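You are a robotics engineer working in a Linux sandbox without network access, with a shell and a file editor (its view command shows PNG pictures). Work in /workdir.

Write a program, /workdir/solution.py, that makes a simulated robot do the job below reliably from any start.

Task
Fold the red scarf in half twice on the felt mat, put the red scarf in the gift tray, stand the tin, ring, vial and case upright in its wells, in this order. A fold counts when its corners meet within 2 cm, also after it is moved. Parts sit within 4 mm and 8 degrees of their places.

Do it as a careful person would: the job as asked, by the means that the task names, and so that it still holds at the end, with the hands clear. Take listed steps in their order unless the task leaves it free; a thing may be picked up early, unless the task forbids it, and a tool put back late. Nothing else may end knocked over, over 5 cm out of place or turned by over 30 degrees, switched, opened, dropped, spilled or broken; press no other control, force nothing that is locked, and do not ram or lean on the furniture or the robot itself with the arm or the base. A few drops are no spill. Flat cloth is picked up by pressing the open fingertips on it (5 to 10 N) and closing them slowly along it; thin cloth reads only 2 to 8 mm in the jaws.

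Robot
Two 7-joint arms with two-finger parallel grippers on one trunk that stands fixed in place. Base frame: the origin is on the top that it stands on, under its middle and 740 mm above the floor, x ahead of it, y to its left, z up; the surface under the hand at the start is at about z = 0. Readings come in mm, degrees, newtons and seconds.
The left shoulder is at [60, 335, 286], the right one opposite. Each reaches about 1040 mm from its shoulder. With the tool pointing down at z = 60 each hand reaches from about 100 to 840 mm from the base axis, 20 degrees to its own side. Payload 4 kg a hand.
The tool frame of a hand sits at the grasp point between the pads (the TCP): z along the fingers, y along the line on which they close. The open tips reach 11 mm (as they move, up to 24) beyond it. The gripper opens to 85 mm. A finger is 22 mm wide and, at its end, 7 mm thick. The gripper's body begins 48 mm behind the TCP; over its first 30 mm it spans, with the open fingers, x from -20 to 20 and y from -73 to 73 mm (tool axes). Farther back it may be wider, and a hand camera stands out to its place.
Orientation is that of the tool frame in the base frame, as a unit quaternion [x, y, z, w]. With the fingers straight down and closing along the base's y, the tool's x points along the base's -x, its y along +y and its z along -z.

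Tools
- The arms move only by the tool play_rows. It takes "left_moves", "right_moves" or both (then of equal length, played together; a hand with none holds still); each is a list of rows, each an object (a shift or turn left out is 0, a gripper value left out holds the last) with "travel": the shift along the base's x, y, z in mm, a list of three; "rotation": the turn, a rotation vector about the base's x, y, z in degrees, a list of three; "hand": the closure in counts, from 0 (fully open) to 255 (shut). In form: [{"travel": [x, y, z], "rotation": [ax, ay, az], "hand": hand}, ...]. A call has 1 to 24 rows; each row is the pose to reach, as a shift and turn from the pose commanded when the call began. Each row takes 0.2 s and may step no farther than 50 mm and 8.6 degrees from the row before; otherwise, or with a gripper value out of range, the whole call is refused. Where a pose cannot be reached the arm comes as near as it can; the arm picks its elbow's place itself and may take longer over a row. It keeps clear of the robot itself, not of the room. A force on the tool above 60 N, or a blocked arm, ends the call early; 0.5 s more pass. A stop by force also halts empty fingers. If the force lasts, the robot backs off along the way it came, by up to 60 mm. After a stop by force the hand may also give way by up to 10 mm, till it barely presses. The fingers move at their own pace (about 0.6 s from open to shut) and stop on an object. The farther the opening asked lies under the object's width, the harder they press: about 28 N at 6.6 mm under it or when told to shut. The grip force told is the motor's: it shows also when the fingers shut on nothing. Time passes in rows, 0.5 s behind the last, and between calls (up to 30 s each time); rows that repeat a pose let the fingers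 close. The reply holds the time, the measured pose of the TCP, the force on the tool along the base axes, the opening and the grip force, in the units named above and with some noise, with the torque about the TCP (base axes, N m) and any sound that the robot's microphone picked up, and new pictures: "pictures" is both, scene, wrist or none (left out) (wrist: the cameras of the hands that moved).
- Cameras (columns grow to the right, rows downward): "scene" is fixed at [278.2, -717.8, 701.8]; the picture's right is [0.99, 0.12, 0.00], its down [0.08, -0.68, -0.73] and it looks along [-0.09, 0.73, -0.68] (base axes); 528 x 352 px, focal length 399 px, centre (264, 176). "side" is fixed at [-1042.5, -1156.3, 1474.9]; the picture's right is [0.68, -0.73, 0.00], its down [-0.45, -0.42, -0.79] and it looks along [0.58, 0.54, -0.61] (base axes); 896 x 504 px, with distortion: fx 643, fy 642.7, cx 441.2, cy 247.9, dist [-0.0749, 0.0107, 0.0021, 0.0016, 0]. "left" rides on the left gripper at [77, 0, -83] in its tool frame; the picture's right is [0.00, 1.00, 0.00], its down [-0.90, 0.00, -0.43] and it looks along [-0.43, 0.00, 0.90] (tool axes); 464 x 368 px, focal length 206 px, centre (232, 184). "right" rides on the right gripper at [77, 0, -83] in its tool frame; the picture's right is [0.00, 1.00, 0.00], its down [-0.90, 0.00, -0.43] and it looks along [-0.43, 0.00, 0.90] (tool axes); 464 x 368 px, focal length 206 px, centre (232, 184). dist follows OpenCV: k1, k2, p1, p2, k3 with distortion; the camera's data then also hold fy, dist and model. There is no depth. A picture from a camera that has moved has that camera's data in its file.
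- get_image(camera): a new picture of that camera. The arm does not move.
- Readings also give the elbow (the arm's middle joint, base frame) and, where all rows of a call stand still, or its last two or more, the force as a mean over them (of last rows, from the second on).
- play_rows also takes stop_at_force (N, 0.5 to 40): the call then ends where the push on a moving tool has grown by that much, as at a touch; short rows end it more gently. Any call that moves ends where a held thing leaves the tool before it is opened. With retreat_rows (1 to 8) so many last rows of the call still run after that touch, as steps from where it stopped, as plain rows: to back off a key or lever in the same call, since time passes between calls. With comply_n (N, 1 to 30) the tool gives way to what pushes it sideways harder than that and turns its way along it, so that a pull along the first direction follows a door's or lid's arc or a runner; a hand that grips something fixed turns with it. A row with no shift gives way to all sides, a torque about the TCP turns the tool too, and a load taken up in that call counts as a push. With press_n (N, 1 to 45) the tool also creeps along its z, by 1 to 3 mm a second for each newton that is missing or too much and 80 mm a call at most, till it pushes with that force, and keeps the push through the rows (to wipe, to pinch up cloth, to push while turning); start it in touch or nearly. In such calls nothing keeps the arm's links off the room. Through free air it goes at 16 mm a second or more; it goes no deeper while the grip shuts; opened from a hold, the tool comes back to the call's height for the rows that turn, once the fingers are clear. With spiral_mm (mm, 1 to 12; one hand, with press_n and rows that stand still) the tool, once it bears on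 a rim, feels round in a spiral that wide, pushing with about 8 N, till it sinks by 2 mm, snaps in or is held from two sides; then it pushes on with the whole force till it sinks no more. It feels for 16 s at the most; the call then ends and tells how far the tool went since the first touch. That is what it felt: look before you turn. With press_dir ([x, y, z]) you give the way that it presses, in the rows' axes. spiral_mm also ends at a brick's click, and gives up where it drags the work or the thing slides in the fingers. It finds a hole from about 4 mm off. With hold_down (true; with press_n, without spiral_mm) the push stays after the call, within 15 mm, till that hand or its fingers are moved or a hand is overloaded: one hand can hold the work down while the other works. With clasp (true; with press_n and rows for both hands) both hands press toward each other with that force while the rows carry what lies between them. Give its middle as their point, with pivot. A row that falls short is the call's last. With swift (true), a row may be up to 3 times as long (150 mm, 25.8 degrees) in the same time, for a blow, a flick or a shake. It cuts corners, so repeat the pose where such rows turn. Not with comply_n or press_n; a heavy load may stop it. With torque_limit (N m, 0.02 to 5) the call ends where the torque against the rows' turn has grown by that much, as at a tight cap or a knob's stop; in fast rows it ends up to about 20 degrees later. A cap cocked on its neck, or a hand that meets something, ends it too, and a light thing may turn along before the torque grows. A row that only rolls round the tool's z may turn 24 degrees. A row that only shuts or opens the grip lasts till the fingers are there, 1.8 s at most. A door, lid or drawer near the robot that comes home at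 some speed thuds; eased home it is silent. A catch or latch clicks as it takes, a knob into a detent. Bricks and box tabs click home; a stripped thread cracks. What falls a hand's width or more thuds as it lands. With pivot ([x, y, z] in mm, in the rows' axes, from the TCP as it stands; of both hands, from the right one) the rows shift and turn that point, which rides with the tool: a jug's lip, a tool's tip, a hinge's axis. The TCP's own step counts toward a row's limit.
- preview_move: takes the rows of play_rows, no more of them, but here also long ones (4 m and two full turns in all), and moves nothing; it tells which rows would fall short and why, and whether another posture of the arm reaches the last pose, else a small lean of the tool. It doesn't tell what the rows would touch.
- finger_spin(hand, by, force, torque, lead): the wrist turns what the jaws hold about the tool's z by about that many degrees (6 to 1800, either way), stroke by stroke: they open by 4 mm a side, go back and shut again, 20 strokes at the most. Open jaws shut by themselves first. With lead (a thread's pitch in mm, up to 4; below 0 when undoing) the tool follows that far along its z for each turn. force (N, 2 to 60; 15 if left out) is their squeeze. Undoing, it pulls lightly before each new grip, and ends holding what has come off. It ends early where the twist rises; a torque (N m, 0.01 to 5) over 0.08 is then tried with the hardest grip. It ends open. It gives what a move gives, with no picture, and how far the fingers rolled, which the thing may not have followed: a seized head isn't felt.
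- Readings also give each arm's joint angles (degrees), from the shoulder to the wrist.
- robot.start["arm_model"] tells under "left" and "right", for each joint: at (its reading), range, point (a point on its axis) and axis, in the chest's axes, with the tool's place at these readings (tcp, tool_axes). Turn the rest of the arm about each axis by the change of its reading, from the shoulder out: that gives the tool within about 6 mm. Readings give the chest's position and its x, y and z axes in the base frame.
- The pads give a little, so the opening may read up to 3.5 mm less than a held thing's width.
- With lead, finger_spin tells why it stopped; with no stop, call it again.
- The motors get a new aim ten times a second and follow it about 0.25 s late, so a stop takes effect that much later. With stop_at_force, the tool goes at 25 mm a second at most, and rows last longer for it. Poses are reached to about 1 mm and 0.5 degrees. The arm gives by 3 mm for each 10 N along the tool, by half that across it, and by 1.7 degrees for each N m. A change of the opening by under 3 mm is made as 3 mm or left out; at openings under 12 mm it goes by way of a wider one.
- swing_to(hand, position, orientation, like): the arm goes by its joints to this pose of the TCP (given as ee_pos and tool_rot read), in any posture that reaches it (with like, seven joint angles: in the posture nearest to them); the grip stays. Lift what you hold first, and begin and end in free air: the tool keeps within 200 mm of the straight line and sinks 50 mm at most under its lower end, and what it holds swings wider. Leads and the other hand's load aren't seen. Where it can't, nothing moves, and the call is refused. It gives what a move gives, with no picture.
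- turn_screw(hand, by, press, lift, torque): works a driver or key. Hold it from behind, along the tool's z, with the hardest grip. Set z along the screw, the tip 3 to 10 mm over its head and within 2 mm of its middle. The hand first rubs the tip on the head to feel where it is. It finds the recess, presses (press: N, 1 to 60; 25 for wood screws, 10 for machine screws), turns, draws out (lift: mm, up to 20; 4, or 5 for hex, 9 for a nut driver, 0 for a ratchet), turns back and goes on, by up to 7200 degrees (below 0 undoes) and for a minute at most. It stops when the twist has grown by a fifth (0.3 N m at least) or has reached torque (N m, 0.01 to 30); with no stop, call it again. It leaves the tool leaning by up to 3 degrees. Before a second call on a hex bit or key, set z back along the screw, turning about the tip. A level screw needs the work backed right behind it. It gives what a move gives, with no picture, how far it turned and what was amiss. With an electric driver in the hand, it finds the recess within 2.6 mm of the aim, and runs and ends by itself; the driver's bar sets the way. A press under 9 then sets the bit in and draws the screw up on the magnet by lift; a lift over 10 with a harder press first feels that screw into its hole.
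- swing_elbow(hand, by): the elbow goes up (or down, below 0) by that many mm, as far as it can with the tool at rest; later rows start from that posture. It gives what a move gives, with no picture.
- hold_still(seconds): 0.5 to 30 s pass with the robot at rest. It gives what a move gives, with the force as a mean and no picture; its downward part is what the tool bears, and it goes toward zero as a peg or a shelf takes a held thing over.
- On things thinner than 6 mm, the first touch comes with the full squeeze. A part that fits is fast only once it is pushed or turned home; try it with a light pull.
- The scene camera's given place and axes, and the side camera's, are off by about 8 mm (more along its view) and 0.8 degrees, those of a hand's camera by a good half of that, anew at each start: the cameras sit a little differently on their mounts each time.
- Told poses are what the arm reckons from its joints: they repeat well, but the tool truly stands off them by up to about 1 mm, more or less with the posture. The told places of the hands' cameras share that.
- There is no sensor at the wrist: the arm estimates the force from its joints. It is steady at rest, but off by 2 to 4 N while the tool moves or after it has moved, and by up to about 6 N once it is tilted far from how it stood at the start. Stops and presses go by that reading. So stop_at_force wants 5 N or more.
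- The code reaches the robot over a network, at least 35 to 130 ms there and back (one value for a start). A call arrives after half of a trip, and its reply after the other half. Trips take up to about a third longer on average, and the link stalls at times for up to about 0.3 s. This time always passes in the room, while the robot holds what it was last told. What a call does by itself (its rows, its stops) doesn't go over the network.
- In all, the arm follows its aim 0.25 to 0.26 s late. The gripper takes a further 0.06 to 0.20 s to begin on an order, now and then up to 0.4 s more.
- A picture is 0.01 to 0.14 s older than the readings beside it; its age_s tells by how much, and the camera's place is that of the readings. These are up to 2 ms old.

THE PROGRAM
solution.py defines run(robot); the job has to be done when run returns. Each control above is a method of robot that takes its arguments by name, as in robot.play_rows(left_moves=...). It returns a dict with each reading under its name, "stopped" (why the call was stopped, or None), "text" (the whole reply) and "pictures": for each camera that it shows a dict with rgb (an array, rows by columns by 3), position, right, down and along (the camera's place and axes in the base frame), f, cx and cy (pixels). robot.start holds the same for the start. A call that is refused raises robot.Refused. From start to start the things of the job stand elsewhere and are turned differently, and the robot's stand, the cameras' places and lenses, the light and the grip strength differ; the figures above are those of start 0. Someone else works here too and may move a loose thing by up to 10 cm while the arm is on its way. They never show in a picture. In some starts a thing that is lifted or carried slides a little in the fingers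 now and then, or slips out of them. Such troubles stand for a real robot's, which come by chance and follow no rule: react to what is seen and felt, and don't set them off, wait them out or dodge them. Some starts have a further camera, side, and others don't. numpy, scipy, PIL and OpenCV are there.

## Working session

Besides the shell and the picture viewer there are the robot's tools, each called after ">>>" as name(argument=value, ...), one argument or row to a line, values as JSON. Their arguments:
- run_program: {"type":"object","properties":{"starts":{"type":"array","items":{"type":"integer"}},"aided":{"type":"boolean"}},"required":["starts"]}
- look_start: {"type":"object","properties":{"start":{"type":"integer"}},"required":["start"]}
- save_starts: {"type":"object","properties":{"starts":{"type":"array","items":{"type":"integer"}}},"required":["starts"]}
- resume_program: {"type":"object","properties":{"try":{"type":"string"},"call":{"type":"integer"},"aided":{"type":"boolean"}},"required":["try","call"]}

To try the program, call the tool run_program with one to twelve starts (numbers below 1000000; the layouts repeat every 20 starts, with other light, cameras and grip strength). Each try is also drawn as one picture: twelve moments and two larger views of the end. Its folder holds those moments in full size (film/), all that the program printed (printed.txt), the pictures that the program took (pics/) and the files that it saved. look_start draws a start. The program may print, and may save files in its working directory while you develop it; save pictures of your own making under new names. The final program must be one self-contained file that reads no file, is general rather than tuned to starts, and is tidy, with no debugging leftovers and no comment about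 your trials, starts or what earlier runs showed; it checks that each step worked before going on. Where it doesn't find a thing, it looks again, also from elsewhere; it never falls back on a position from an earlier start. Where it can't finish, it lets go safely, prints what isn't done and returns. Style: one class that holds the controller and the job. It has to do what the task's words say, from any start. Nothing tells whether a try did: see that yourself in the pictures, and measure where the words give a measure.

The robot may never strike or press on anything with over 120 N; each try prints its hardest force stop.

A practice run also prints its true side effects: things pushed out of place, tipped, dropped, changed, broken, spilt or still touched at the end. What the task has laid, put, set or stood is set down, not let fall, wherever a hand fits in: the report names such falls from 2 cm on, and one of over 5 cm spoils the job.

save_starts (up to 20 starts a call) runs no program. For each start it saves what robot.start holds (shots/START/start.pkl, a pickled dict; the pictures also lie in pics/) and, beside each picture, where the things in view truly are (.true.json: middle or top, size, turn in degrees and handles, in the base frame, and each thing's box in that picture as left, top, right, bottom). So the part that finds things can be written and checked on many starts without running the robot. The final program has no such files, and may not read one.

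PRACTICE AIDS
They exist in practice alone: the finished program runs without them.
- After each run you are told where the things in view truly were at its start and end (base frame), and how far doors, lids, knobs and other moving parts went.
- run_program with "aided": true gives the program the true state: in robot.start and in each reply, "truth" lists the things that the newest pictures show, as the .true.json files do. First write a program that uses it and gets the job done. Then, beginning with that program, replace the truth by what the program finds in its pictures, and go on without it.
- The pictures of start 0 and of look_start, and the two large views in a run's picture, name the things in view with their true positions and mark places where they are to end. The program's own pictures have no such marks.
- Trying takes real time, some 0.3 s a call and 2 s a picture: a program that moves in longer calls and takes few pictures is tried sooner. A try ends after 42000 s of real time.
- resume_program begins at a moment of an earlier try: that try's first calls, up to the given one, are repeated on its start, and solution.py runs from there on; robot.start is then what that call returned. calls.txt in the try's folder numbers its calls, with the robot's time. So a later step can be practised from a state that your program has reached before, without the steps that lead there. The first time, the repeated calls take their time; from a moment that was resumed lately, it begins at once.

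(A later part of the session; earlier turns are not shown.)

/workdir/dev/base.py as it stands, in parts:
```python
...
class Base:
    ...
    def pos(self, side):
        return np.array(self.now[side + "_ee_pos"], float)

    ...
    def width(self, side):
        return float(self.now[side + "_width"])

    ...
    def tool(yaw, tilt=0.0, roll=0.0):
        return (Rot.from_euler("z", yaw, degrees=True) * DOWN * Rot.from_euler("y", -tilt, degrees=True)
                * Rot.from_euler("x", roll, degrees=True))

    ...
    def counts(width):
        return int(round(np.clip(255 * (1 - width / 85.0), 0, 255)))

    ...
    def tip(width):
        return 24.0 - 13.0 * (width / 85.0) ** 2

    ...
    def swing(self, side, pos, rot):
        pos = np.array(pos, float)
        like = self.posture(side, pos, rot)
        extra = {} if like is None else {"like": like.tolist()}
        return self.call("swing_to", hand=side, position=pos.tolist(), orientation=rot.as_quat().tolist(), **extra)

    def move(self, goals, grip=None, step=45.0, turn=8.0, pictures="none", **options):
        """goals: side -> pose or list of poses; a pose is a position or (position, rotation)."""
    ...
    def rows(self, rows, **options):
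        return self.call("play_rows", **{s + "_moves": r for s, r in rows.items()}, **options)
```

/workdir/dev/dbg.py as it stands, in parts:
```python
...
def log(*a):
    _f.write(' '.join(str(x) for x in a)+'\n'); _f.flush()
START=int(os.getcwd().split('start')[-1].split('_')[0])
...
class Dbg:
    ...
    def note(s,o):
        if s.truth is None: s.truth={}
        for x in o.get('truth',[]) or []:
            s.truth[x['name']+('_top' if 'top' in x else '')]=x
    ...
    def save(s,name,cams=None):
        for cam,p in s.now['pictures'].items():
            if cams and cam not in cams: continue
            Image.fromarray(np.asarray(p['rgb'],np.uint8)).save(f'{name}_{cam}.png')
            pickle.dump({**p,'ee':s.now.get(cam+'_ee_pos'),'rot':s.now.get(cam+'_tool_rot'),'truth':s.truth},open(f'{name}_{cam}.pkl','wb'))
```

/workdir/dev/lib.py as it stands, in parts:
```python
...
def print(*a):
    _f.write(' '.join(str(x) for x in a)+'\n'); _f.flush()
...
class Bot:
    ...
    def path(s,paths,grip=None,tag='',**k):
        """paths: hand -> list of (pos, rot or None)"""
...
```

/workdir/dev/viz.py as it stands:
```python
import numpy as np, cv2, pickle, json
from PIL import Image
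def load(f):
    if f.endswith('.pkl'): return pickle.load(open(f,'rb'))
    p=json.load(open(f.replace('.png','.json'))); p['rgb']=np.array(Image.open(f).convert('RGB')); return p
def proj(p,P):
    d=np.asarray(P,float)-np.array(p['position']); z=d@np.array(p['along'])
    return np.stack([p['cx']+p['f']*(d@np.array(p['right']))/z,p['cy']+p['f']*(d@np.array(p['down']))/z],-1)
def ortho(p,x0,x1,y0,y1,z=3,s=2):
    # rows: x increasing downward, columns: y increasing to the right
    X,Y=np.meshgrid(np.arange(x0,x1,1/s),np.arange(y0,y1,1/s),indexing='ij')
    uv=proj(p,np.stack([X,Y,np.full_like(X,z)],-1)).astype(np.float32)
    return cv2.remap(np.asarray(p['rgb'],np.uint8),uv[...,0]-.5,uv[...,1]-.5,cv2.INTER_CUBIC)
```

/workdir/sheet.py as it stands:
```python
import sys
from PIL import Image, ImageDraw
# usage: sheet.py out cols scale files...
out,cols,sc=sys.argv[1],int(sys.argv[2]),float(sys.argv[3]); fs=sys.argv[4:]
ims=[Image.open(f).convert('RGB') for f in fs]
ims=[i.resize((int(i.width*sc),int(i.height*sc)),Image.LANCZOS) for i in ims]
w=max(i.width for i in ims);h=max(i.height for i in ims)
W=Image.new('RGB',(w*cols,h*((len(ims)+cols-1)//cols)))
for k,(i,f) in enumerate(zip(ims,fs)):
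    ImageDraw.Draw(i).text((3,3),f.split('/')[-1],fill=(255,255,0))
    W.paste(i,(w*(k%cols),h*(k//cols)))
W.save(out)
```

```bash
cd /workdir; cat > lg.py <<'E'
import sys,re,glob
run=sys.argv[1]; pat=sys.argv[2] if len(sys.argv)>2 else '.'; only=sys.argv[3:] 
for f in sorted(glob.glob(f'runs/{run}_start*/log.txt'),key=lambda f:int(f.split('start')[1].split('/')[0])):
    st=f.split('start')[1].split('/')[0]
    if only and st not in only: continue
    print('==',st)
    for l in open(f):
        if re.search(pat,l): print(re.sub(r' r\d+ t=[\d.]+','',re.sub(r' q\[[^\]]*\]','',l.rstrip()))[:330])
E
python3 lg.py 007 'PAR|^\[(7|8) '; python3 lg.py 007 . 1
```

```text
== 0
PAR 60 20 7 70
[7 shut ] l[399,513,28] F[0,0,7] w0.0 g8 r[399,194,28] F[1,0,5] w0.0 g7 S[[249,531,3],[255,171,3],[546,171,3],[554,531,3]] top3 op0.85
[8 lift ] l[400,510,74] F[2,0,-2] w0.0 g8 r[400,194,73] F[1,0,0] w0.0 g8 S[[247,530,3],[254,170,3],[548,169,3],[558,529,3]] top3 op0.87 stopped in row 3 (left hand): the held thing left the tool; the commanded pose is now the measured one
== 1
PAR 60 20 7 70
[7 shut ] l[401,513,28] F[-3,0,7] w1.7 g11 r[400,194,27] F[-2,1,6] w1.7 g11 S[[248,534,3],[250,174,3],[550,174,3],[552,534,3]] top18 op0.87
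[8 lift ] l[399,508,98] F[-2,0,1] w1.7 g12 r[399,195,96] F[-1,-1,0] w1.7 g11 S[[276,531,3],[279,171,3],[524,175,3],[519,535,3]] top81 op0.69
== 4
PAR 45 12 7 60
[7 shut ] l[400,220,28] F[0,-1,6] w0.0 g6 r[401,-114,28] F[-3,1,7] w0.0 g9 S[[246,233,3],[246,-127,3],[555,-125,3],[553,235,3]] top3 op0.88
[8 lift ] l[400,219,75] F[-2,0,0] w0.0 g6 r[399,-113,74] F[-1,0,0] w0.0 g9 S[[244,233,3],[245,-127,3],[556,-126,3],[554,234,3]] top3 op0.88 stopped in row 3 (left hand): the held thing left the tool; the commanded pose is now the measured one
== 9
PAR 60 20 7 70
[7 shut ] l[351,62,28] F[1,2,6] w0.0 g17 r[350,-257,28] F[0,-1,5] w0.0 g6 S[[204,83,3],[203,-277,3],[498,-278,3],[499,82,3]] top3 op0.83
[8 lift ] l[349,61,75] F[-1,1,0] w0.0 g18 r[349,-254,76] F[0,0,1] w0.0 g6 S[[201,84,3],[202,-277,3],[499,-277,3],[500,83,3]] top3 op0.83 stopped in row 3 (right hand): the held thing left the tool; the commanded pose is now the measured one
== 11
PAR 60 12 7 60
[7 shut ] l[400,220,28] F[-1,-3,6] w0.0 g10 r[401,-114,28] F[0,1,5] w0.0 g8 S[[250,232,3],[253,-128,3],[550,-127,3],[550,233,3]] top3 op0.84
[8 lift ] l[400,218,75] F[-1,-1,0] w0.0 g10 r[400,-113,75] F[1,2,-1] w0.0 g8 S[[247,231,3],[251,-129,3],[553,-128,3],[554,232,3]] top3 op0.87 stopped in row 3 (right hand): the held thing left the tool; the commanded pose is now the measured one
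== 12
PAR 60 20 7 70
[7 shut ] l[350,163,28] F[0,-2,5] w0.0 g6 r[350,-156,28] F[-1,0,8] w0.0 g5 S[[206,185,3],[199,-175,3],[500,-176,3],[498,184,3]] top3 op0.84
[8 lift ] l[349,161,75] F[-2,-1,0] w0.0 g6 r[350,-155,75] F[0,2,-2] w0.0 g5 S[[203,185,3],[197,-175,3],[503,-177,3],[501,183,3]] top3 op0.87 stopped in row 3 (left hand): the held thing left the tool; the commanded pose is now the measured one
== 13
PAR 75 12 7 80
[7 shut ] l[401,221,28] F[-1,0,6] w0.0 g9 r[401,-114,28] F[2,0,9] w1.6 g23 S[[262,233,3],[261,-126,3],[542,-125,3],[540,234,3]] top17 op0.79
[8 lift ] l[399,219,75] F[-1,0,0] w0.0 g8 r[399,-113,75] F[1,-1,2] w1.6 g23 S[[259,226,3],[271,-134,3],[530,-137,3],[546,222,3]] top59 op0.78 stopped in row 3 (left hand): the held thing left the tool; the commanded pose is now the measured one
== 14
PAR 45 30 7 80
[7 shut ] l[400,202,28] F[-2,-1,9] w0.0 g8 r[401,-97,28] F[2,0,6] w0.0 g8 S[[248,233,3],[247,-127,3],[554,-126,3],[553,234,3]] top3 op0.88
[8 lift ] l[399,201,80] F[-1,-1,-1] w0.0 g7 r[398,-94,81] F[0,-1,0] w0.0 g8 S[[246,233,3],[247,-127,3],[555,-126,3],[554,234,3]] top3 op0.88 stopped in row 3 (left hand): the held thing left the tool; the commanded pose is now the measured one
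== 24
PAR 60 30 7 80
[7 shut ] l[400,202,28] F[-2,0,8] w0.0 g11 r[401,-96,28] F[-2,1,8] w0.0 g19 S[[249,231,3],[258,-129,3],[549,-125,3],[545,235,3]] top3 op0.83
[8 lift ] l[400,200,74] F[0,0,0] w0.0 g10 r[399,-95,74] F[-1,1,-1] w0.0 g19 S[[249,230,3],[257,-130,3],[550,-126,3],[546,234,3]] top3 op0.84 stopped in row 3 (left hand): the held thing left the tool; the commanded pose is now the measured one
== 31
PAR 75 30 7 60
[7 shut ] l[401,202,28] F[0,0,7] w0.0 g23 r[400,-97,28] F[-1,-1,5] w0.0 g29 S[[263,233,3],[262,-125,3],[538,-126,3],[539,233,3]] top3 op0.79
[8 lift ] l[399,201,74] F[0,0,-1] w0.0 g23 r[400,-96,74] F[0,-1,-1] w0.0 g30 S[[262,233,3],[261,-126,3],[539,-128,3],[541,232,3]] top3 op0.79 stopped in row 3 (left hand): the held thing left the tool; the commanded pose is now the measured one
== 33
PAR 60 12 12 80
[7 shut ] l[401,220,28] F[-3,-1,10] w7.3 g2 r[400,-114,27] F[-2,0,12] w0.0 g6 S[[248,231,3],[255,-129,3],[546,-130,3],[555,230,3]] top15 op0.86
[8 lift ] l[399,219,78] F[1,-1,-2] w0.0 g13 r[400,-113,79] F[0,0,0] w0.0 g5 S[[249,231,3],[252,-129,3],[548,-130,3],[554,230,3]] top21 op0.87 stopped in row 3 (right hand): the held thing left the tool; the commanded pose is now the measured one
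== 34
PAR 60 20 4 70
[7 shut ] l[400,212,28] F[0,1,3] w0.0 g11 r[402,-107,28] F[-1,2,2] w1.6 g22 S[[248,232,3],[250,-128,3],[549,-129,3],[554,231,3]] top8 op0.87
[8 lift ] l[400,209,100] F[0,0,-1] w0.0 g11 r[399,-103,98] F[-2,0,-2] w1.6 g21 S[[244,216,3],[261,-144,6],[534,-151,11],[564,207,3]] top78 op0.84
== 1
PAR 60 20 7 70
[1 swing swing_to] l[400,513,220] F[-3,0,0] w85.2 g0 S[[220,533,3],[220,173,3],[580,173,3],[580,533,3]] top3 op1.0
[2 swing swing_to] r[400,193,220] F[-1,0,-1] w85.2 g0 S[[220,533,3],[220,173,3],[580,173,3],[580,533,3]] top3 op1.0
[3 over ] l[400,514,60] F[-5,0,0] w60.5 g0 r[400,194,61] F[-2,-1,0] w60.0 g0 S[[220,533,3],[220,173,3],[580,173,3],[580,533,3]] top3 op1.0
[4 down ] l[400,513,28] F[-1,1,2] w60.5 g0 r[400,192,27] F[-2,-1,0] w60.0 g0 S[[220,533,3],[220,173,3],[580,173,3],[580,533,3]] top3 op1.0
[5 press ] l[400,513,24] F[-2,0,1] w60.5 g0 r[400,192,22] F[-3,-2,5] w60.7 g1 S[[220,533,3],[220,173,3],[580,173,3],[580,533,3]] top3 op1.0
[6 close ] l[401,513,28] F[-4,1,7] w7.9 g1 r[400,194,28] F[-2,1,7] w7.9 g1 S[[244,534,3],[247,174,3],[553,174,3],[555,534,3]] top16 op0.88
[7 shut ] l[401,513,28] F[-3,0,7] w1.7 g11 r[400,194,27] F[-2,1,6] w1.7 g11 S[[248,534,3],[250,174,3],[550,174,3],[552,534,3]] top18 op0.87
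[8 lift ] l[399,508,98] F[-2,0,1] w1.7 g12 r[399,195,96] F[-1,-1,0] w1.7 g11 S[[276,531,3],[279,171,3],[524,175,3],[519,535,3]] top81 op0.69
[9 lift ] l[400,510,225] F[-2,1,0] w1.7 g12 r[400,197,225] F[0,0,-1] w1.7 g12 S[[390,532,46],[394,173,50],[437,176,52],[430,535,53]] top209 op0.14
[10 turn ] l[596,63,225] F[-4,1,2] w1.7 g12 r[284,62,225] F[0,0,0] w1.7 g11 S[[622,62,46],[268,94,50],[262,34,48],[620,60,51]] top209 op0.11
[11 lay ] l[596,294,34] F[-3,1,1] w1.7 g12 r[284,293,33] F[-2,-1,1] w1.7 g11 S[[620,171,3],[261,175,3],[261,141,3],[621,145,3]] top17 op0.46
[12 open ] l[597,293,34] F[-3,1,1] w19.9 g0 r[284,293,33] F[-2,-1,1] w19.7 g0 S[[620,170,3],[261,174,3],[261,140,3],[621,145,3]] top13 op0.47
[13 sweep ] l[595,323,200] F[-3,-2,0] w19.7 g0 r[284,322,200] F[-1,0,0] w19.7 g0 S[[620,170,3],[261,174,3],[261,140,3],[621,145,3]] top13 op0.47
[14 swing2 ] l[441,345,200] F[-4,-1,2] w19.7 g0 r[442,106,200] F[-1,0,-1] w19.7 g0 S[[620,170,3],[261,174,3],[261,140,3],[621,145,3]] top13 op0.47
[15 over ] l[441,302,59] F[-3,2,-1] w70.3 g0 r[440,147,59] F[0,1,-2] w70.1 g0 S[[620,170,3],[261,174,3],[261,140,3],[621,145,3]] top13 op0.47
[16 down ] l[440,303,25] F[-2,2,-1] w70.3 g0 r[442,147,27] F[1,-1,0] w70.1 g0 S[[620,170,3],[261,174,3],[261,140,3],[621,145,3]] top13 op0.47
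[17 press ] l[441,304,20] F[-4,3,8] w71.3 g2 r[441,147,19] F[-3,-3,5] w70.3 g1 S[[620,170,3],[261,174,3],[261,140,3],[622,144,3]] top12 op0.47
[18 close ] l[441,303,28] F[-4,1,7] w6.7 g0 r[440,149,28] F[-3,1,7] w4.3 g2 S[[589,172,3],[292,179,3],[295,142,3],[580,140,3]] top33 op0.38
[19 shut ] l[441,303,28] F[-3,0,6] w1.9 g17 r[440,149,28] F[-3,2,7] w1.9 g22 S[[587,173,3],[291,180,3],[297,141,3],[578,140,3]] top33 op0.38
[20 lift2 ] l[440,303,99] F[-5,0,0] w1.9 g17 r[441,144,96] F[0,1,-2] w1.9 g22 S[[552,175,3],[326,177,3],[330,138,3],[544,140,3]] top101 op0.29
[21 lift2 ] l[291,304,224] F[-4,0,0] w1.9 g18 r[290,148,225] F[0,-1,0] w1.9 g22 S[[282,169,55],[277,180,51],[274,141,60],[288,142,69]] top230 op0.06
[22 lay2 ] l[519,303,37] F[-5,-1,3] w1.9 g18 r[520,147,38] F[-2,1,1] w1.9 g22 S[[382,176,5],[371,181,3],[376,140,8],[394,140,8]] top43 op0.2
[23 open ] l[519,303,38] F[-5,-1,3] w25.2 g0 r[520,147,38] F[-2,1,1] w25.2 g0 S[[382,175,4],[371,181,3],[375,141,5],[394,139,6]] top40 op0.21
[24 sweep ] l[430,323,200] F[-3,1,1] w25.2 g0 r[430,127,201] F[-1,0,0] w24.7 g0 S[[382,175,4],[373,183,3],[376,143,8],[394,140,8]] top29 op0.22
```

```bash
cd /workdir; r=runs/007_start1; python3 sheet.py pics/a.png 3 1 $r/a_left.png $r/b_scene.png $r/c_scene.png $r/d_scene.png $r/e_scene.png $r/f_scene.png $r/g_left.png $r/g_right.png $r/h_left.png $r/i_scene.png $r/l_left.png $r/l_right.png
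```

```text
(no output)
```

View /workdir/pics/a.png

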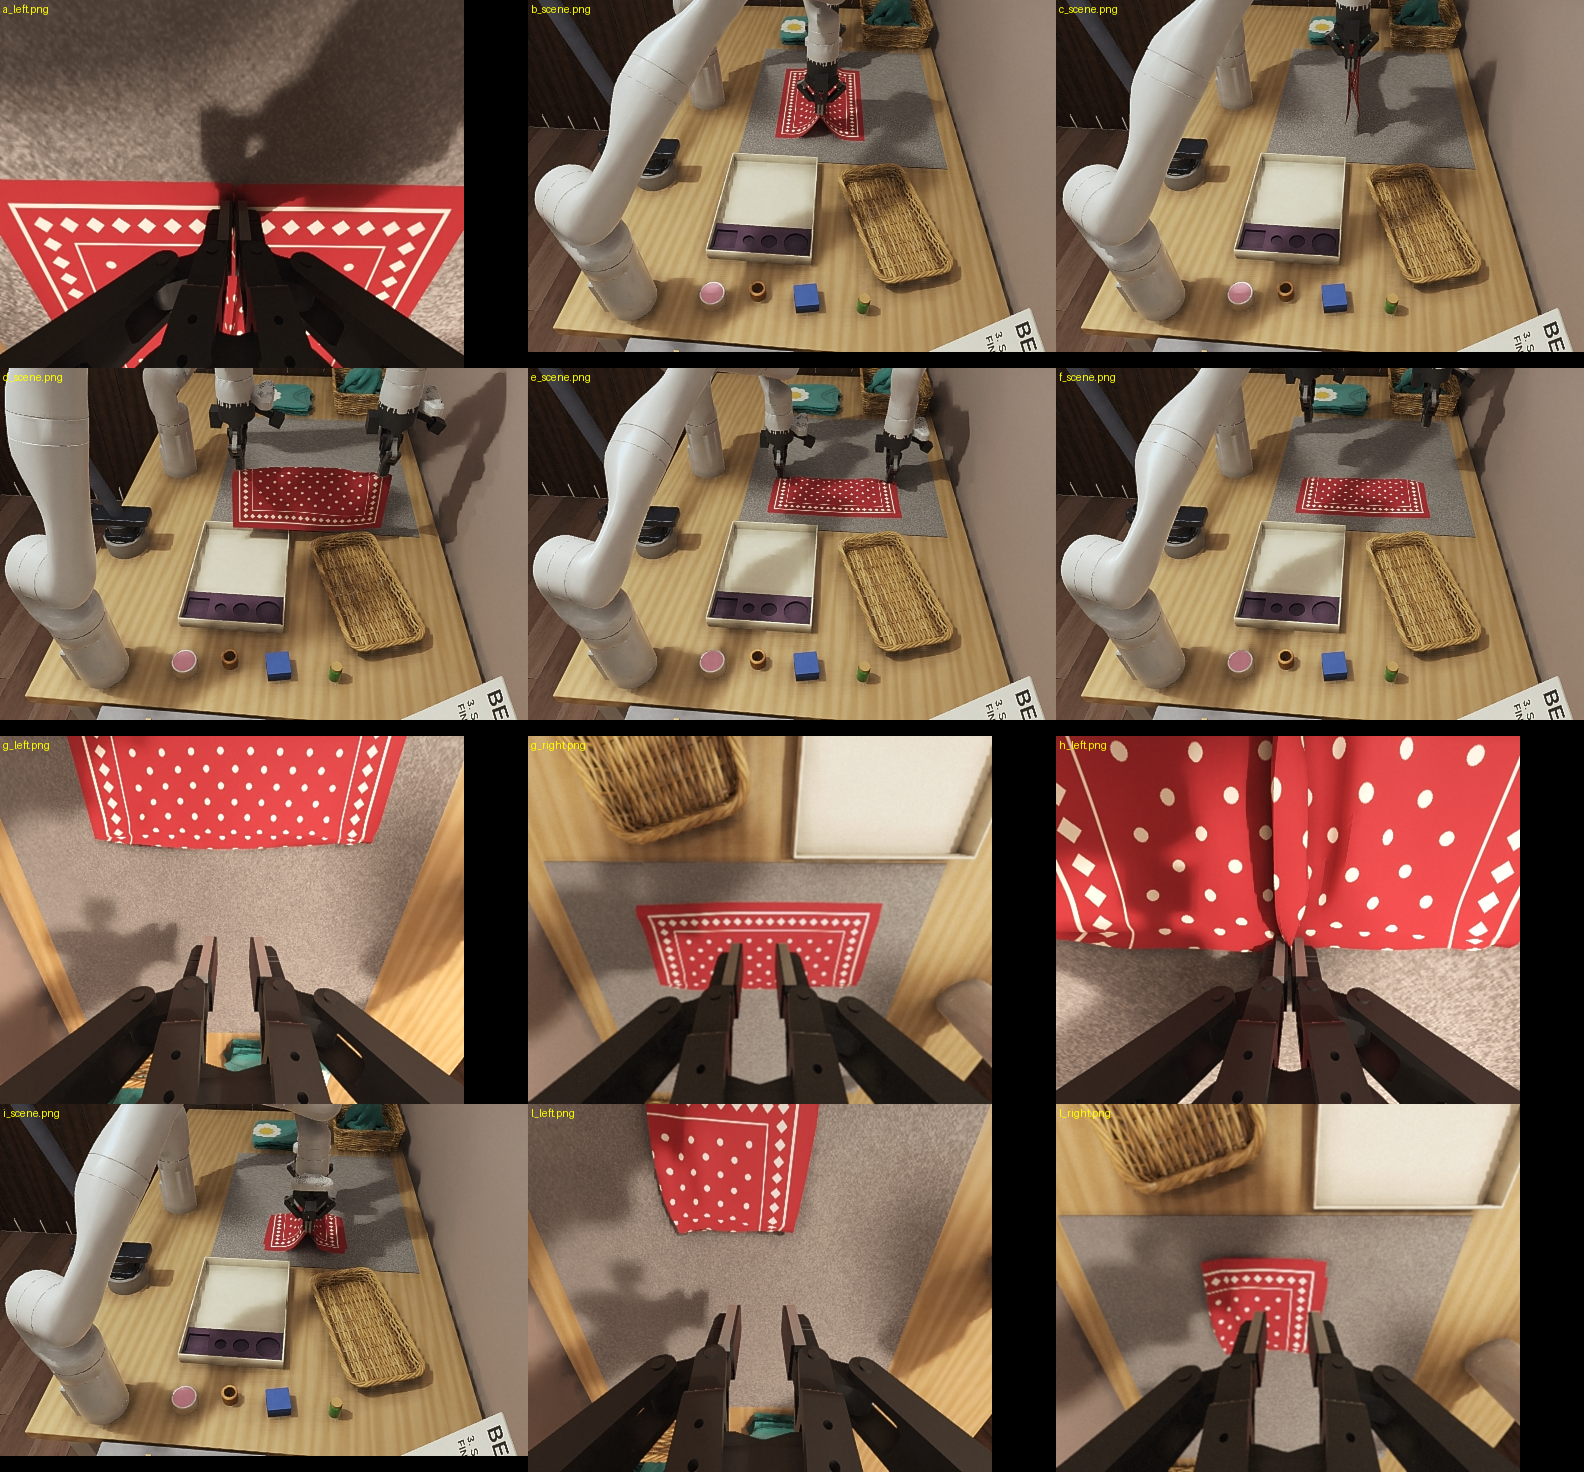

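```bash
cd /workdir; python3 - <<'E'
import sys; sys.path.insert(0,'dev')
from viz import *
ims=[]
for st in (4,11,31,14):
    p=load(f'runs/007_start{st}/g_left.pkl'); print(p['ee'],p['truth']['red scarf']['own_corners'])
    ims.append(ortho(p,320,480,-135,100,s=3.2))
Image.fromarray(np.vstack([np.hstack(ims[:2]),np.hstack(ims[2:])])).save('pics/a.png')
E
```

```text
[400.0, 192.0, 199.4] [[244.0, 233.0, 3.0], [245.0, -127.0, 3.0], [556.0, -126.0, 3.0], [554.0, 234.0, 3.0]]
[401.2, 190.5, 198.9] [[247.0, 231.0, 3.0], [251.0, -129.0, 3.0], [553.0, -128.0, 3.0], [554.0, 232.0, 3.0]]
[400.4, 191.2, 200.2] [[262.0, 233.0, 3.0], [261.0, -126.0, 3.0], [539.0, -128.0, 3.0], [541.0, 232.0, 3.0]]
[400.9, 192.2, 200.1] [[246.0, 233.0, 3.0], [247.0, -127.0, 3.0], [555.0, -126.0, 3.0], [554.0, 234.0, 3.0]]
```

View /workdir/pics/a.png

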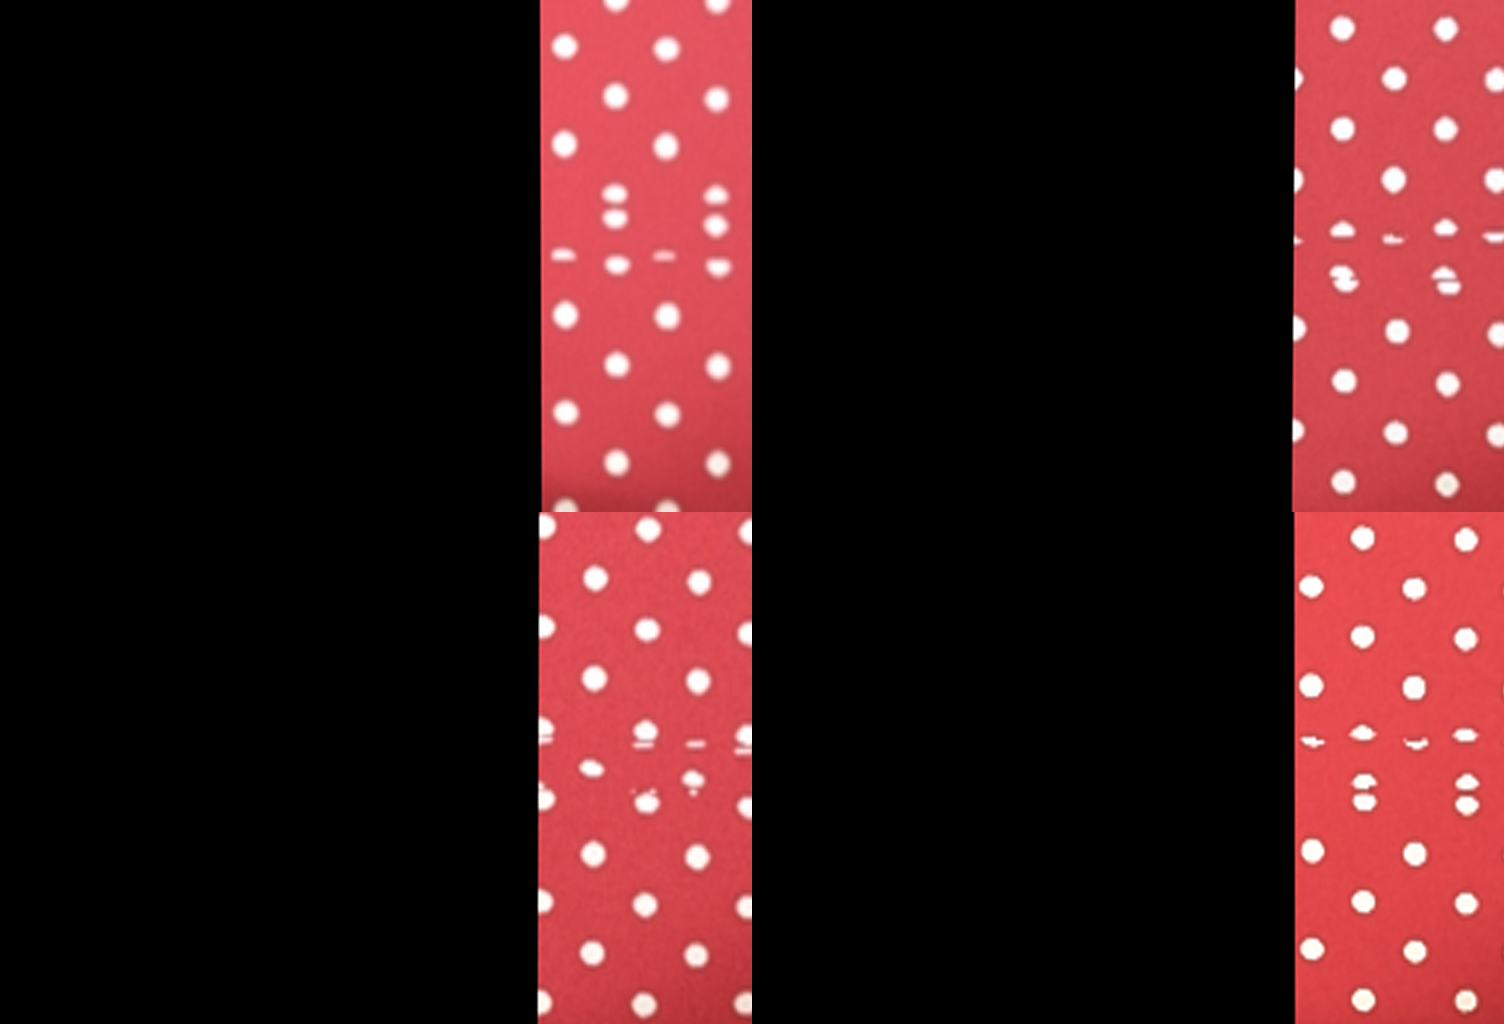

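```bash
cd /workdir; python3 lg.py 007 '^\[(6) ' | grep -v == | sed -e 's/S\[.*\]\] //' ; for s in 14 19; do grep -v "^  *r " runs/003_start$s/log.txt 2>/dev/null | cut -c1-150 | head -40; done; ls runs/003_start14; grep -n "press_n" runs/003_start14/solution.py runs/002_start14/solution.py | head; cat dev/sim.py | head -60
```

```text
[6 close ] l[400,513,28] F[-2,1,7] w7.6 g2 r[399,195,28] F[-1,1,7] w7.6 g1 top3 op0.88
[6 close ] l[401,513,28] F[-4,1,7] w7.9 g1 r[400,194,28] F[-2,1,7] w7.9 g1 top16 op0.88
[6 close ] l[400,220,28] F[0,0,7] w8.0 g0 r[400,-114,28] F[-2,0,6] w7.2 g1 top3 op0.91
[6 close ] l[351,62,28] F[0,1,6] w6.8 g0 r[350,-257,28] F[0,1,8] w8.4 g1 top3 op0.88
[6 close ] l[400,220,28] F[-3,-2,9] w7.9 g1 r[400,-114,28] F[0,2,7] w7.9 g1 top3 op0.88
[6 close ] l[350,163,28] F[-1,-2,8] w8.1 g2 r[351,-156,28] F[-2,1,6] w8.1 g2 top3 op0.88
[6 close ] l[400,222,28] F[-2,-1,6] w7.2 g1 r[400,-114,28] F[0,0,10] w6.5 g1 top15 op0.83
[6 close ] l[399,202,28] F[-2,-2,6] w7.2 g2 r[400,-97,28] F[1,1,6] w7.2 g1 top3 op0.9
[6 close ] l[401,202,28] F[-1,-2,7] w7.6 g1 r[401,-96,28] F[-1,1,8] w6.4 g1 top3 op0.88
[6 close ] l[400,203,28] F[0,0,7] w6.5 g1 r[400,-97,28] F[-2,-1,5] w5.5 g1 top3 op0.81
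[6 close ] l[401,220,28] F[-3,-1,10] w7.3 g2 r[400,-114,27] F[-2,0,12] w8.1 g2 top15 op0.88
[6 close ] l[400,212,28] F[-1,0,5] w6.8 g0 r[401,-107,29] F[-1,2,3] w5.5 g0 top9 op0.88
calls.txt
film
film.png
pics
printed.txt
solution.py
runs/003_start14/solution.py:11:        b.rows({h:[{}]*4 for h in H},press_n=f,tag='press')
runs/003_start14/solution.py:13:        b.rows(rows,press_n=f,tag='close',pictures='wrist')
runs/002_start14/solution.py:20:    o=go([555,205,30],[555,-100,30],n=8,press_n=7,pictures='both')
runs/002_start14/solution.py:22:    t=time.time();o=robot.play_rows(left_moves=rows,right_moves=rows,press_n=7,pictures='both');print('---',time.time()-t); print(o['text'])
import mujoco, numpy as np, time
def build(n=13,eq='vert',young=0,poisson=0.3,thick=1e-3,el='bend',mass=0.02,dt=0.002,rad=0.0008,mu_mat=0.8,mu_f=1.0,solref='0.01 1',damp=0.0,selfc='auto'):
    s=0.36/(n-1)
    edge=f'<edge equality="{eq}" solref="{solref}" damping="{damp}"/>' if eq!='none' else ''
    ela=f'<elasticity young="{young}" poisson="{poisson}" thickness="{thick}" elastic2d="{el}"/>' if young else ''
    hands=''; act=''
    for h in 'lr':
        hands+=f'''<body name="{h}" pos="0 0 0" gravcomp="1"><inertial pos="0 0 0" mass="1" diaginertia=".01 .01 .01"/>
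        <joint name="{h}x" type="slide" axis="1 0 0"/><joint name="{h}y" type="slide" axis="0 1 0"/><joint name="{h}z" type="slide" axis="0 0 1"/>
        <joint name="{h}yaw" axis="0 0 1"/><joint name="{h}pit" axis="0 1 0"/><joint name="{h}rol" axis="1 0 0"/>
        <body gravcomp="1"><joint name="{h}a" type="slide" axis="0 1 0" armature=".3"/><geom type="box" size=".011 .0035 .019" pos="0 .0035 .019" mass=".02" friction="{mu_f}" contype="2" conaffinity="1" priority="1" solref="0.004 1"/></body>
        <body gravcomp="1"><joint name="{h}b" type="slide" axis="0 -1 0" armature=".3"/><geom type="box" size=".011 .0035 .019" pos="0 -.0035 .019" mass=".02" friction="{mu_f}" contype="2" conaffinity="1" priority="1" solref="0.004 1"/></body></body>'''
        for j,kp,kv in(('x',6000,150),('y',6000,150),('z',3300,110),('yaw',35,1.2),('pit',35,1.2),('rol',35,1.2),('a',8000,100),('b',8000,100)):
            act+=f'<position joint="{h}{j}" kp="{kp}" kv="{kv}"/>'
    xml=f'''<mujoco><option timestep="{dt}" integrator="implicitfast" solver="CG" iterations="60" tolerance="1e-8" jacobian="sparse"/><size memory="200M"/>
    <worldbody><geom type="plane" size="2 2 .1" friction="{mu_mat}"/>{hands}
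    <flexcomp name="c" type="grid" dim="2" count="{n} {n} 1" spacing="{s} {s} {s}" pos="0 0 {rad}" radius="{rad}" mass="{mass}">{edge}{ela}<contact selfcollide="{selfc}" friction="0.5" internal="false" solref="0.004 1"/></flexcomp>
    </worldbody><actuator>{act}</actuator></mujoco>'''
    return mujoco.MjModel.from_xml_string(xml)
class Sim:
    def __init__(s,**k):
        s.m=build(**k); s.d=mujoco.MjData(s.m); s.n=k.get('n',13)
        s.u=np.array([[0,.3,.1,0,0,0,.02,.02],[0,-.3,.1,0,0,0,.02,.02]],float)
    def put(s,u):
        s.u=np.array(u,float); s.d.qpos[:16]=s.u.ravel(); s.d.qvel[:16]=0; s.d.ctrl[:]=s.u.ravel(); mujoco.mj_forward(s.m,s.d)
    def go(s,u,T):
        u=np.array(u,float); n=int(T/s.m.opt.timestep)
        for i in range(n):
            s.d.ctrl[:]=(s.u+(u-s.u)*(i+1)/n).ravel(); mujoco.mj_step(s.m,s.d)
        s.u=u
    def V(s): return s.d.flexvert_xpos.reshape(s.n,s.n,3)*1000
    def corners(s): v=s.V(); return np.round([v[0,-1],v[0,0],v[-1,0],v[-1,-1]]).astype(int).tolist()
    def rep(s,t): print('  ',t,s.corners(),'top %.0f'%s.V()[...,2].max(),'w',np.round([s.d.qpos[6:8].sum()*1e3,s.d.qpos[14:16].sum()*1e3],1),flush=True)
def U(x,y,z,yaw,w,pit=0,rol=0): return [x/1e3,y/1e3,z/1e3,np.radians(yaw),np.radians(pit),np.radians(rol),w/2e3,w/2e3]
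def both(s,x,y,yawl,yawr,w,shift=(0,0)):
    f=lambda z,w,k=0:[U(x+k*shift[0],y+k*shift[1],z,yawl,w),U(x+k*shift[0],-y-k*shift[1],z,yawr,w)]
    s.put(f(5,w)); s.go(f(-0.7,w),.3); s.go(f(-0.7,4,1),w/25); s.go(f(-.7,-5,1),.2); s.rep('shut'); s.go(f(50,-5,1),.5); s.rep('lift')
if __name__=='__main__':
    import sys
    k=eval('dict(%s)'%sys.argv[1]); print(k)
    for name,a in [('A20',(168,165,0,0,20)),('B20',(165,168,90,90,20)),('A60',(155,140,0,0,60)),('D30k',(173,173,135,45,40,(-12,-12)))]:
        t=time.time(); s=Sim(**k); print(name); both(s,*a)
    print('time',time.time()-t)
```

```bash
cd /workdir; cat runs/003_start14/solution.py | sed -n 1,30p; cut -c1-200 runs/003_start14/printed.txt | grep -v "^  *[lr] " | head -30; cat runs/002_start14/solution.py | sed -n 15,26p
```

```text
import sys; sys.path.insert(0,'/workdir/dev')
from lib import *
def run(robot):
    b=Bot(robot)
    c=[x for x in robot.start['truth'] if x['name']=='red scarf'][0]['centre']
    y=c[1]
    def test(pl,pr,wl,wr,steps,f=7):
        b.go({'left':(pl+[70],rot()),'right':(pr+[70],rot())},grip={'left':cnt(wl),'right':cnt(wr)},tag='over')
        z=lambda w: 3+24-13*(w/85)**2+3
        b.go({'left':pl+[z(wl)],'right':pr+[z(wr)]},tag='down')
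        b.rows({h:[{}]*4 for h in H},press_n=f,tag='press')
        rows={h:[{'hand':cnt(w+(14-w)*(i+1)/steps)} for i in range(steps)]+[{'hand':255}] for h,w in(('left',wl),('right',wr))}
        b.rows(rows,press_n=f,tag='close',pictures='wrist')
        b.up(H,[0,0,70],step=20,tag='lift',pictures='wrist')
        b.go({'left':pl+[35],'right':pr+[35]},tag='lower')
        b.rows({h:[{'hand':cnt(50)}] for h in H},tag='open')
        b.up(H,[0,0,70],tag='up',pictures='wrist')
    if y==53:
        test([555,y+130],[555,y-140],80,60,0)
        test([250,y+135],[250,y-150],65,45,0)
    else:
        test([505,y+130],[505,y-140],80,60,3)
        test([200,y+135],[300,y-150],65,45,3)
[1 play_rows over] real 6s t=3.8 
     scarf [[220, 233, 3], [220, -127, 3], [580, -127, 3], [580, 233, 3]] top 3.0 open 1.0
[2 play_rows down] real 3s t=4.7 
     scarf [[220, 233, 3], [220, -127, 3], [580, -127, 3], [580, 233, 3]] top 3.0 open 1.0
[3 play_rows press] real 9s t=6.1 
     scarf [[220, 233, 3], [220, -127, 3], [579, -127, 3], [580, 233, 3]] top 3.0 open 1.0
[4 play_rows close] real 51s t=11.7 
     scarf [[251, 242, 3], [247, -118, 3], [580, -92, 3], [572, 196, 3]] top 18.0 open 0.87
[5 play_rows lift] real 8s t=12.7 STOP stopped in row 3 (left hand): the held thing left the tool; the commanded pose is now the measured one
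     scarf [[250, 242, 3], [249, -119, 3], [588, -82, 3], [576, 199, 3]] top 15.0 open 0.88
[6 play_rows lower] real 6s t=14.2 
     scarf [[250, 242, 3], [249, -119, 3], [588, -82, 3], [576, 199, 3]] top 15.0 open 0.88
[7 play_rows open] real 4s t=15.4 
     scarf [[250, 242, 3], [249, -119, 3], [588, -82, 3], [576, 199, 3]] top 15.0 open 0.88
[8 play_rows up] real 4s t=17.1 
     scarf [[250, 242, 3], [249, -119, 3], [588, -82, 3], [576, 199, 3]] top 15.0 open 0.88
[9 play_rows over] real 3s t=19.3 
     scarf [[250, 242, 3], [249, -119, 3], [588, -82, 3], [576, 199, 3]] top 15.0 open 0.88
[10 play_rows down] real 11s t=21.8 
     scarf [[250, 242, 3], [249, -119, 3], [588, -82, 3], [576, 199, 3]] top 15.0 open 0.88
[11 play_rows press] real 8s t=23.1 
     scarf [[250, 242, 3], [249, -119, 3], [588, -82, 3], [576, 199, 3]] top 15.0 open 0.88
[12 play_rows close] real 46s t=28.7 
     scarf [[243, 203, 8], [251, -94, 3], [546, -92, 3], [543, 189, 3]] top 29.0 open 0.73
[13 play_rows lift] real 7s t=29.6 STOP stopped in row 2 (right hand): the held thing left the tool; the commanded pose is now the measured one
     scarf [[242, 198, 19], [243, -86, 8], [539, -93, 3], [545, 189, 3]] top 46.0 open 0.73
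[14 play_rows lower] real 5s t=30.4 
     scarf [[238, 199, 3], [243, -87, 8], [539, -93, 3], [545, 189, 3]] top 24.0 open 0.73
[15 play_rows open] real 6s t=31.6 
     scarf [[236, 211, 3], [243, -87, 8], [539, -93, 3], [545, 189, 3]] top 22.0 open 0.74
        return o
    o=go([555,205,60],[555,-100,60],hand=140,pictures='both')
    print(o.keys())
    print(robot.preview_move(left_moves=[dict(travel=[-400,100,0])]))
    o=go([555,205,30],[555,-100,30],pictures='both')
    o=go([555,205,30],[555,-100,30],n=8,press_n=7,pictures='both')
    rows=[dict(hand=int(140+115*(i+1)/10)) for i in range(10)]+[dict(hand=255)]*2
    t=time.time();o=robot.play_rows(left_moves=rows,right_moves=rows,press_n=7,pictures='both');print('---',time.time()-t); print(o['text'])
    rows=[dict(travel=[-5*(i+1),0,10*(i+1)]) for i in range(8)]
    t=time.time();o=robot.play_rows(left_moves=rows,right_moves=rows,pictures='both');print('---',time.time()-t); print(o['text'])
    print(o['truth'])
```

```bash
cd /workdir; python3 - <<'E'
import sys; sys.path.insert(0,'dev')
from viz import *
ims=[]
for st in (4,11,31,14):
    for f in 'kl':
        p=load(f'runs/007_start{st}/{f}_right.pkl'); print(st,f,p['ee'],p['truth']['red scarf']['own_corners'])
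    p=load(f'runs/007_start{st}/g_right.pkl')
    ims.append(np.transpose(ortho(p,230,570,-135,-45,s=3),(1,0,2)))
Image.fromarray(np.vstack(ims)).save('pics/a.png')
E
```

```text
4 k [520.4, -7.2, 37.3] [[276.0, 235.0, 3.0], [258.0, -107.0, 3.0], [524.0, -126.0, 3.0], [524.0, 233.0, 3.0]]
4 l [429.6, -25.6, 200.3] [[276.0, 235.0, 3.0], [258.0, -107.0, 3.0], [524.0, -126.0, 3.0], [524.0, 233.0, 3.0]]
11 k [521.0, -6.9, 37.9] [[278.0, 232.0, 3.0], [268.0, -116.0, 3.0], [528.0, -123.0, 3.0], [523.0, 233.0, 3.0]]
11 l [429.6, -27.6, 200.4] [[278.0, 232.0, 3.0], [268.0, -116.0, 3.0], [528.0, -123.0, 3.0], [523.0, 233.0, 3.0]]
31 k [520.0, -6.3, 37.3] [[291.0, 234.0, 3.0], [265.0, -97.0, 3.0], [521.0, -116.0, 3.0], [517.0, 225.0, 3.0]]
31 l [429.9, -26.9, 200.9] [[291.0, 234.0, 3.0], [265.0, -97.0, 3.0], [521.0, -116.0, 3.0], [517.0, 225.0, 3.0]]
14 k [520.3, -5.6, 38.5] [[290.0, 233.0, 3.0], [270.0, -104.0, 3.0], [521.0, -104.0, 3.0], [513.0, 230.0, 3.0]]
14 l [430.0, -26.2, 200.4] [[290.0, 233.0, 3.0], [270.0, -104.0, 3.0], [521.0, -104.0, 3.0], [513.0, 230.0, 3.0]]
```

View /workdir/pics/a.png

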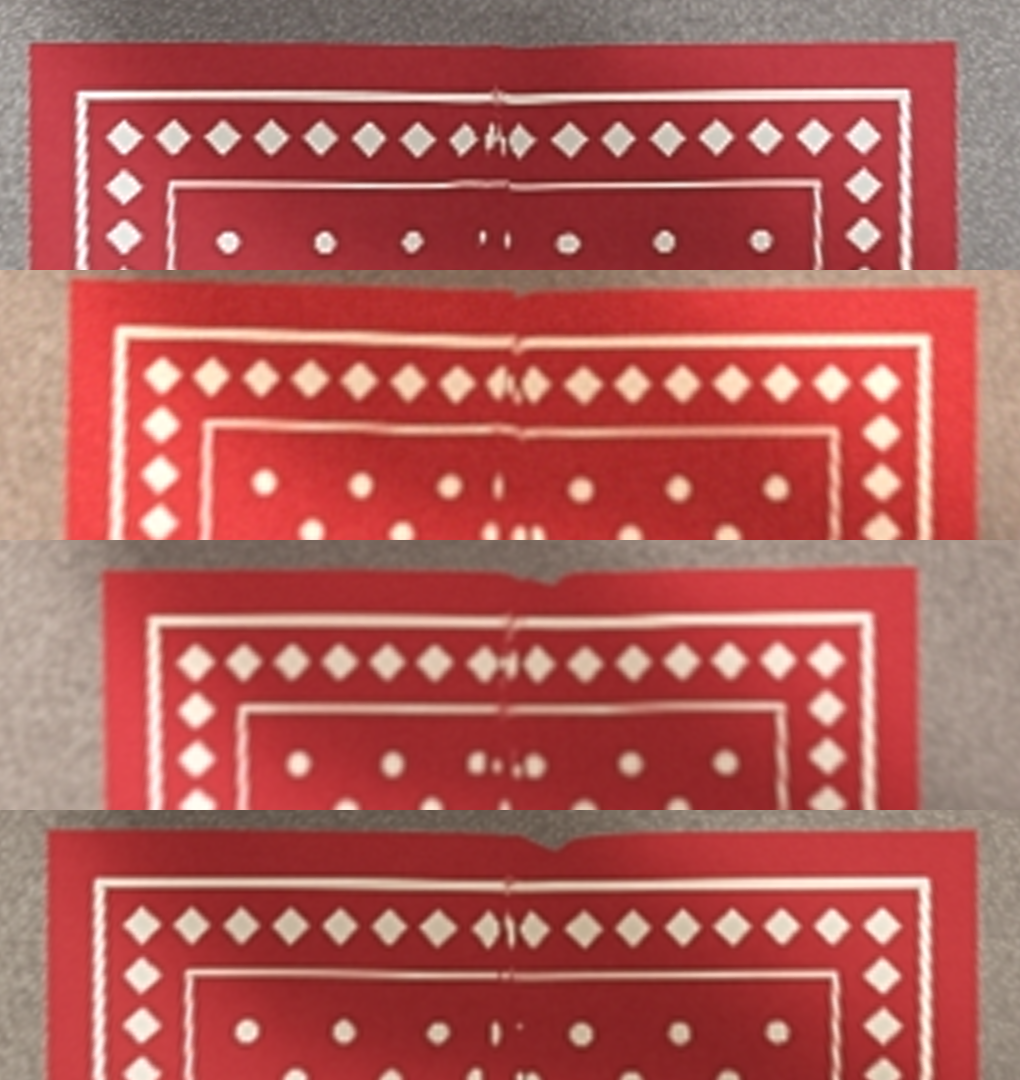

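```bash
cd /workdir
cat > solution.py <<'E'
import sys; sys.path.insert(0,'/workdir/dev')
from base import *
from dbg import *
class X(Dbg,Base):
    def sc(s):
        t=s.truth['red scarf']; return np.array(t['own_corners'])[:,:2],t['top_z'],t['lies_open']
def run(robot):
    b=X(robot); b.note(robot.start); rng=np.random.default_rng(START); ch=lambda *a:a[rng.integers(len(a))]
    c=np.array(b.truth['red scarf']['centre'][:2])
    for h,sg in (('left',1),('right',-1)): b.swing(h,np.r_[c+[0,sg*170],150],b.tool(90))
    for k in range(10):
        h,sg=(('left',1),('right',-1))[k%2]
        C,top0,op0=b.sc(); e=(C[0]+C[3])/2 if sg>0 else (C[1]+C[2])/2
        w,ang,F,st,tilt,ins,off=ch(50,65,84),ch(-45,-22,0,0,22,45),ch(4,8,15,30),ch(3.2,6,15),ch(0,0,25),ch(0,10,24),ch(0,12)
        p=e+[off+(0,0,-72,-72,72,72,0,0,-72,72)[k],-sg*(ins+w/2*abs(np.sin(np.radians(ang))))]
        r=b.tool(90+ang,-sg*tilt); P=dict(press_n=F,press_dir=[0,0,-1])
        b.move({h:[(np.r_[p,60],r),(np.r_[p,b.tip(w)+8],r)]},grip=w)
        b.rows({h:[{}]*4},**P)
        n=int(round((w-8)/st)); ws=[w+(8-w)*(i+1)/n for i in range(n)]; m=max(1,int(round(n*18/(w-8))))
        b.rows({h:[{'hand':b.counts(x)} for x in ws[:m]]},**P); t1=b.sc()[1]
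        b.rows({h:[{'hand':b.counts(x)} for x in ws[m:]]},**P); t2=b.sc()[1]
        b.rows({h:[{'hand':255}]}); t3=b.sc()[1]; wf=b.width(h)
        n=int((w-8)/6)
        b.rows({h:[{'hand':b.counts(8+(w-8)*i/n)} for i in range(n+1)]},press_n=8,press_dir=[0,0,-1])
        b.move({h:b.pos(h)+[0,0,45]}); C1,top1,op1=b.sc()
        log('T',START,k,h[0],'w',w,'ang',ang,'F',F,'st',st,'tilt',tilt,'ins',ins,'off',off,'| pre',top0,op0,'| tops',t1,t2,t3,'W',wf,'| post',top1,op1)
E
```

```text
(no output)
```

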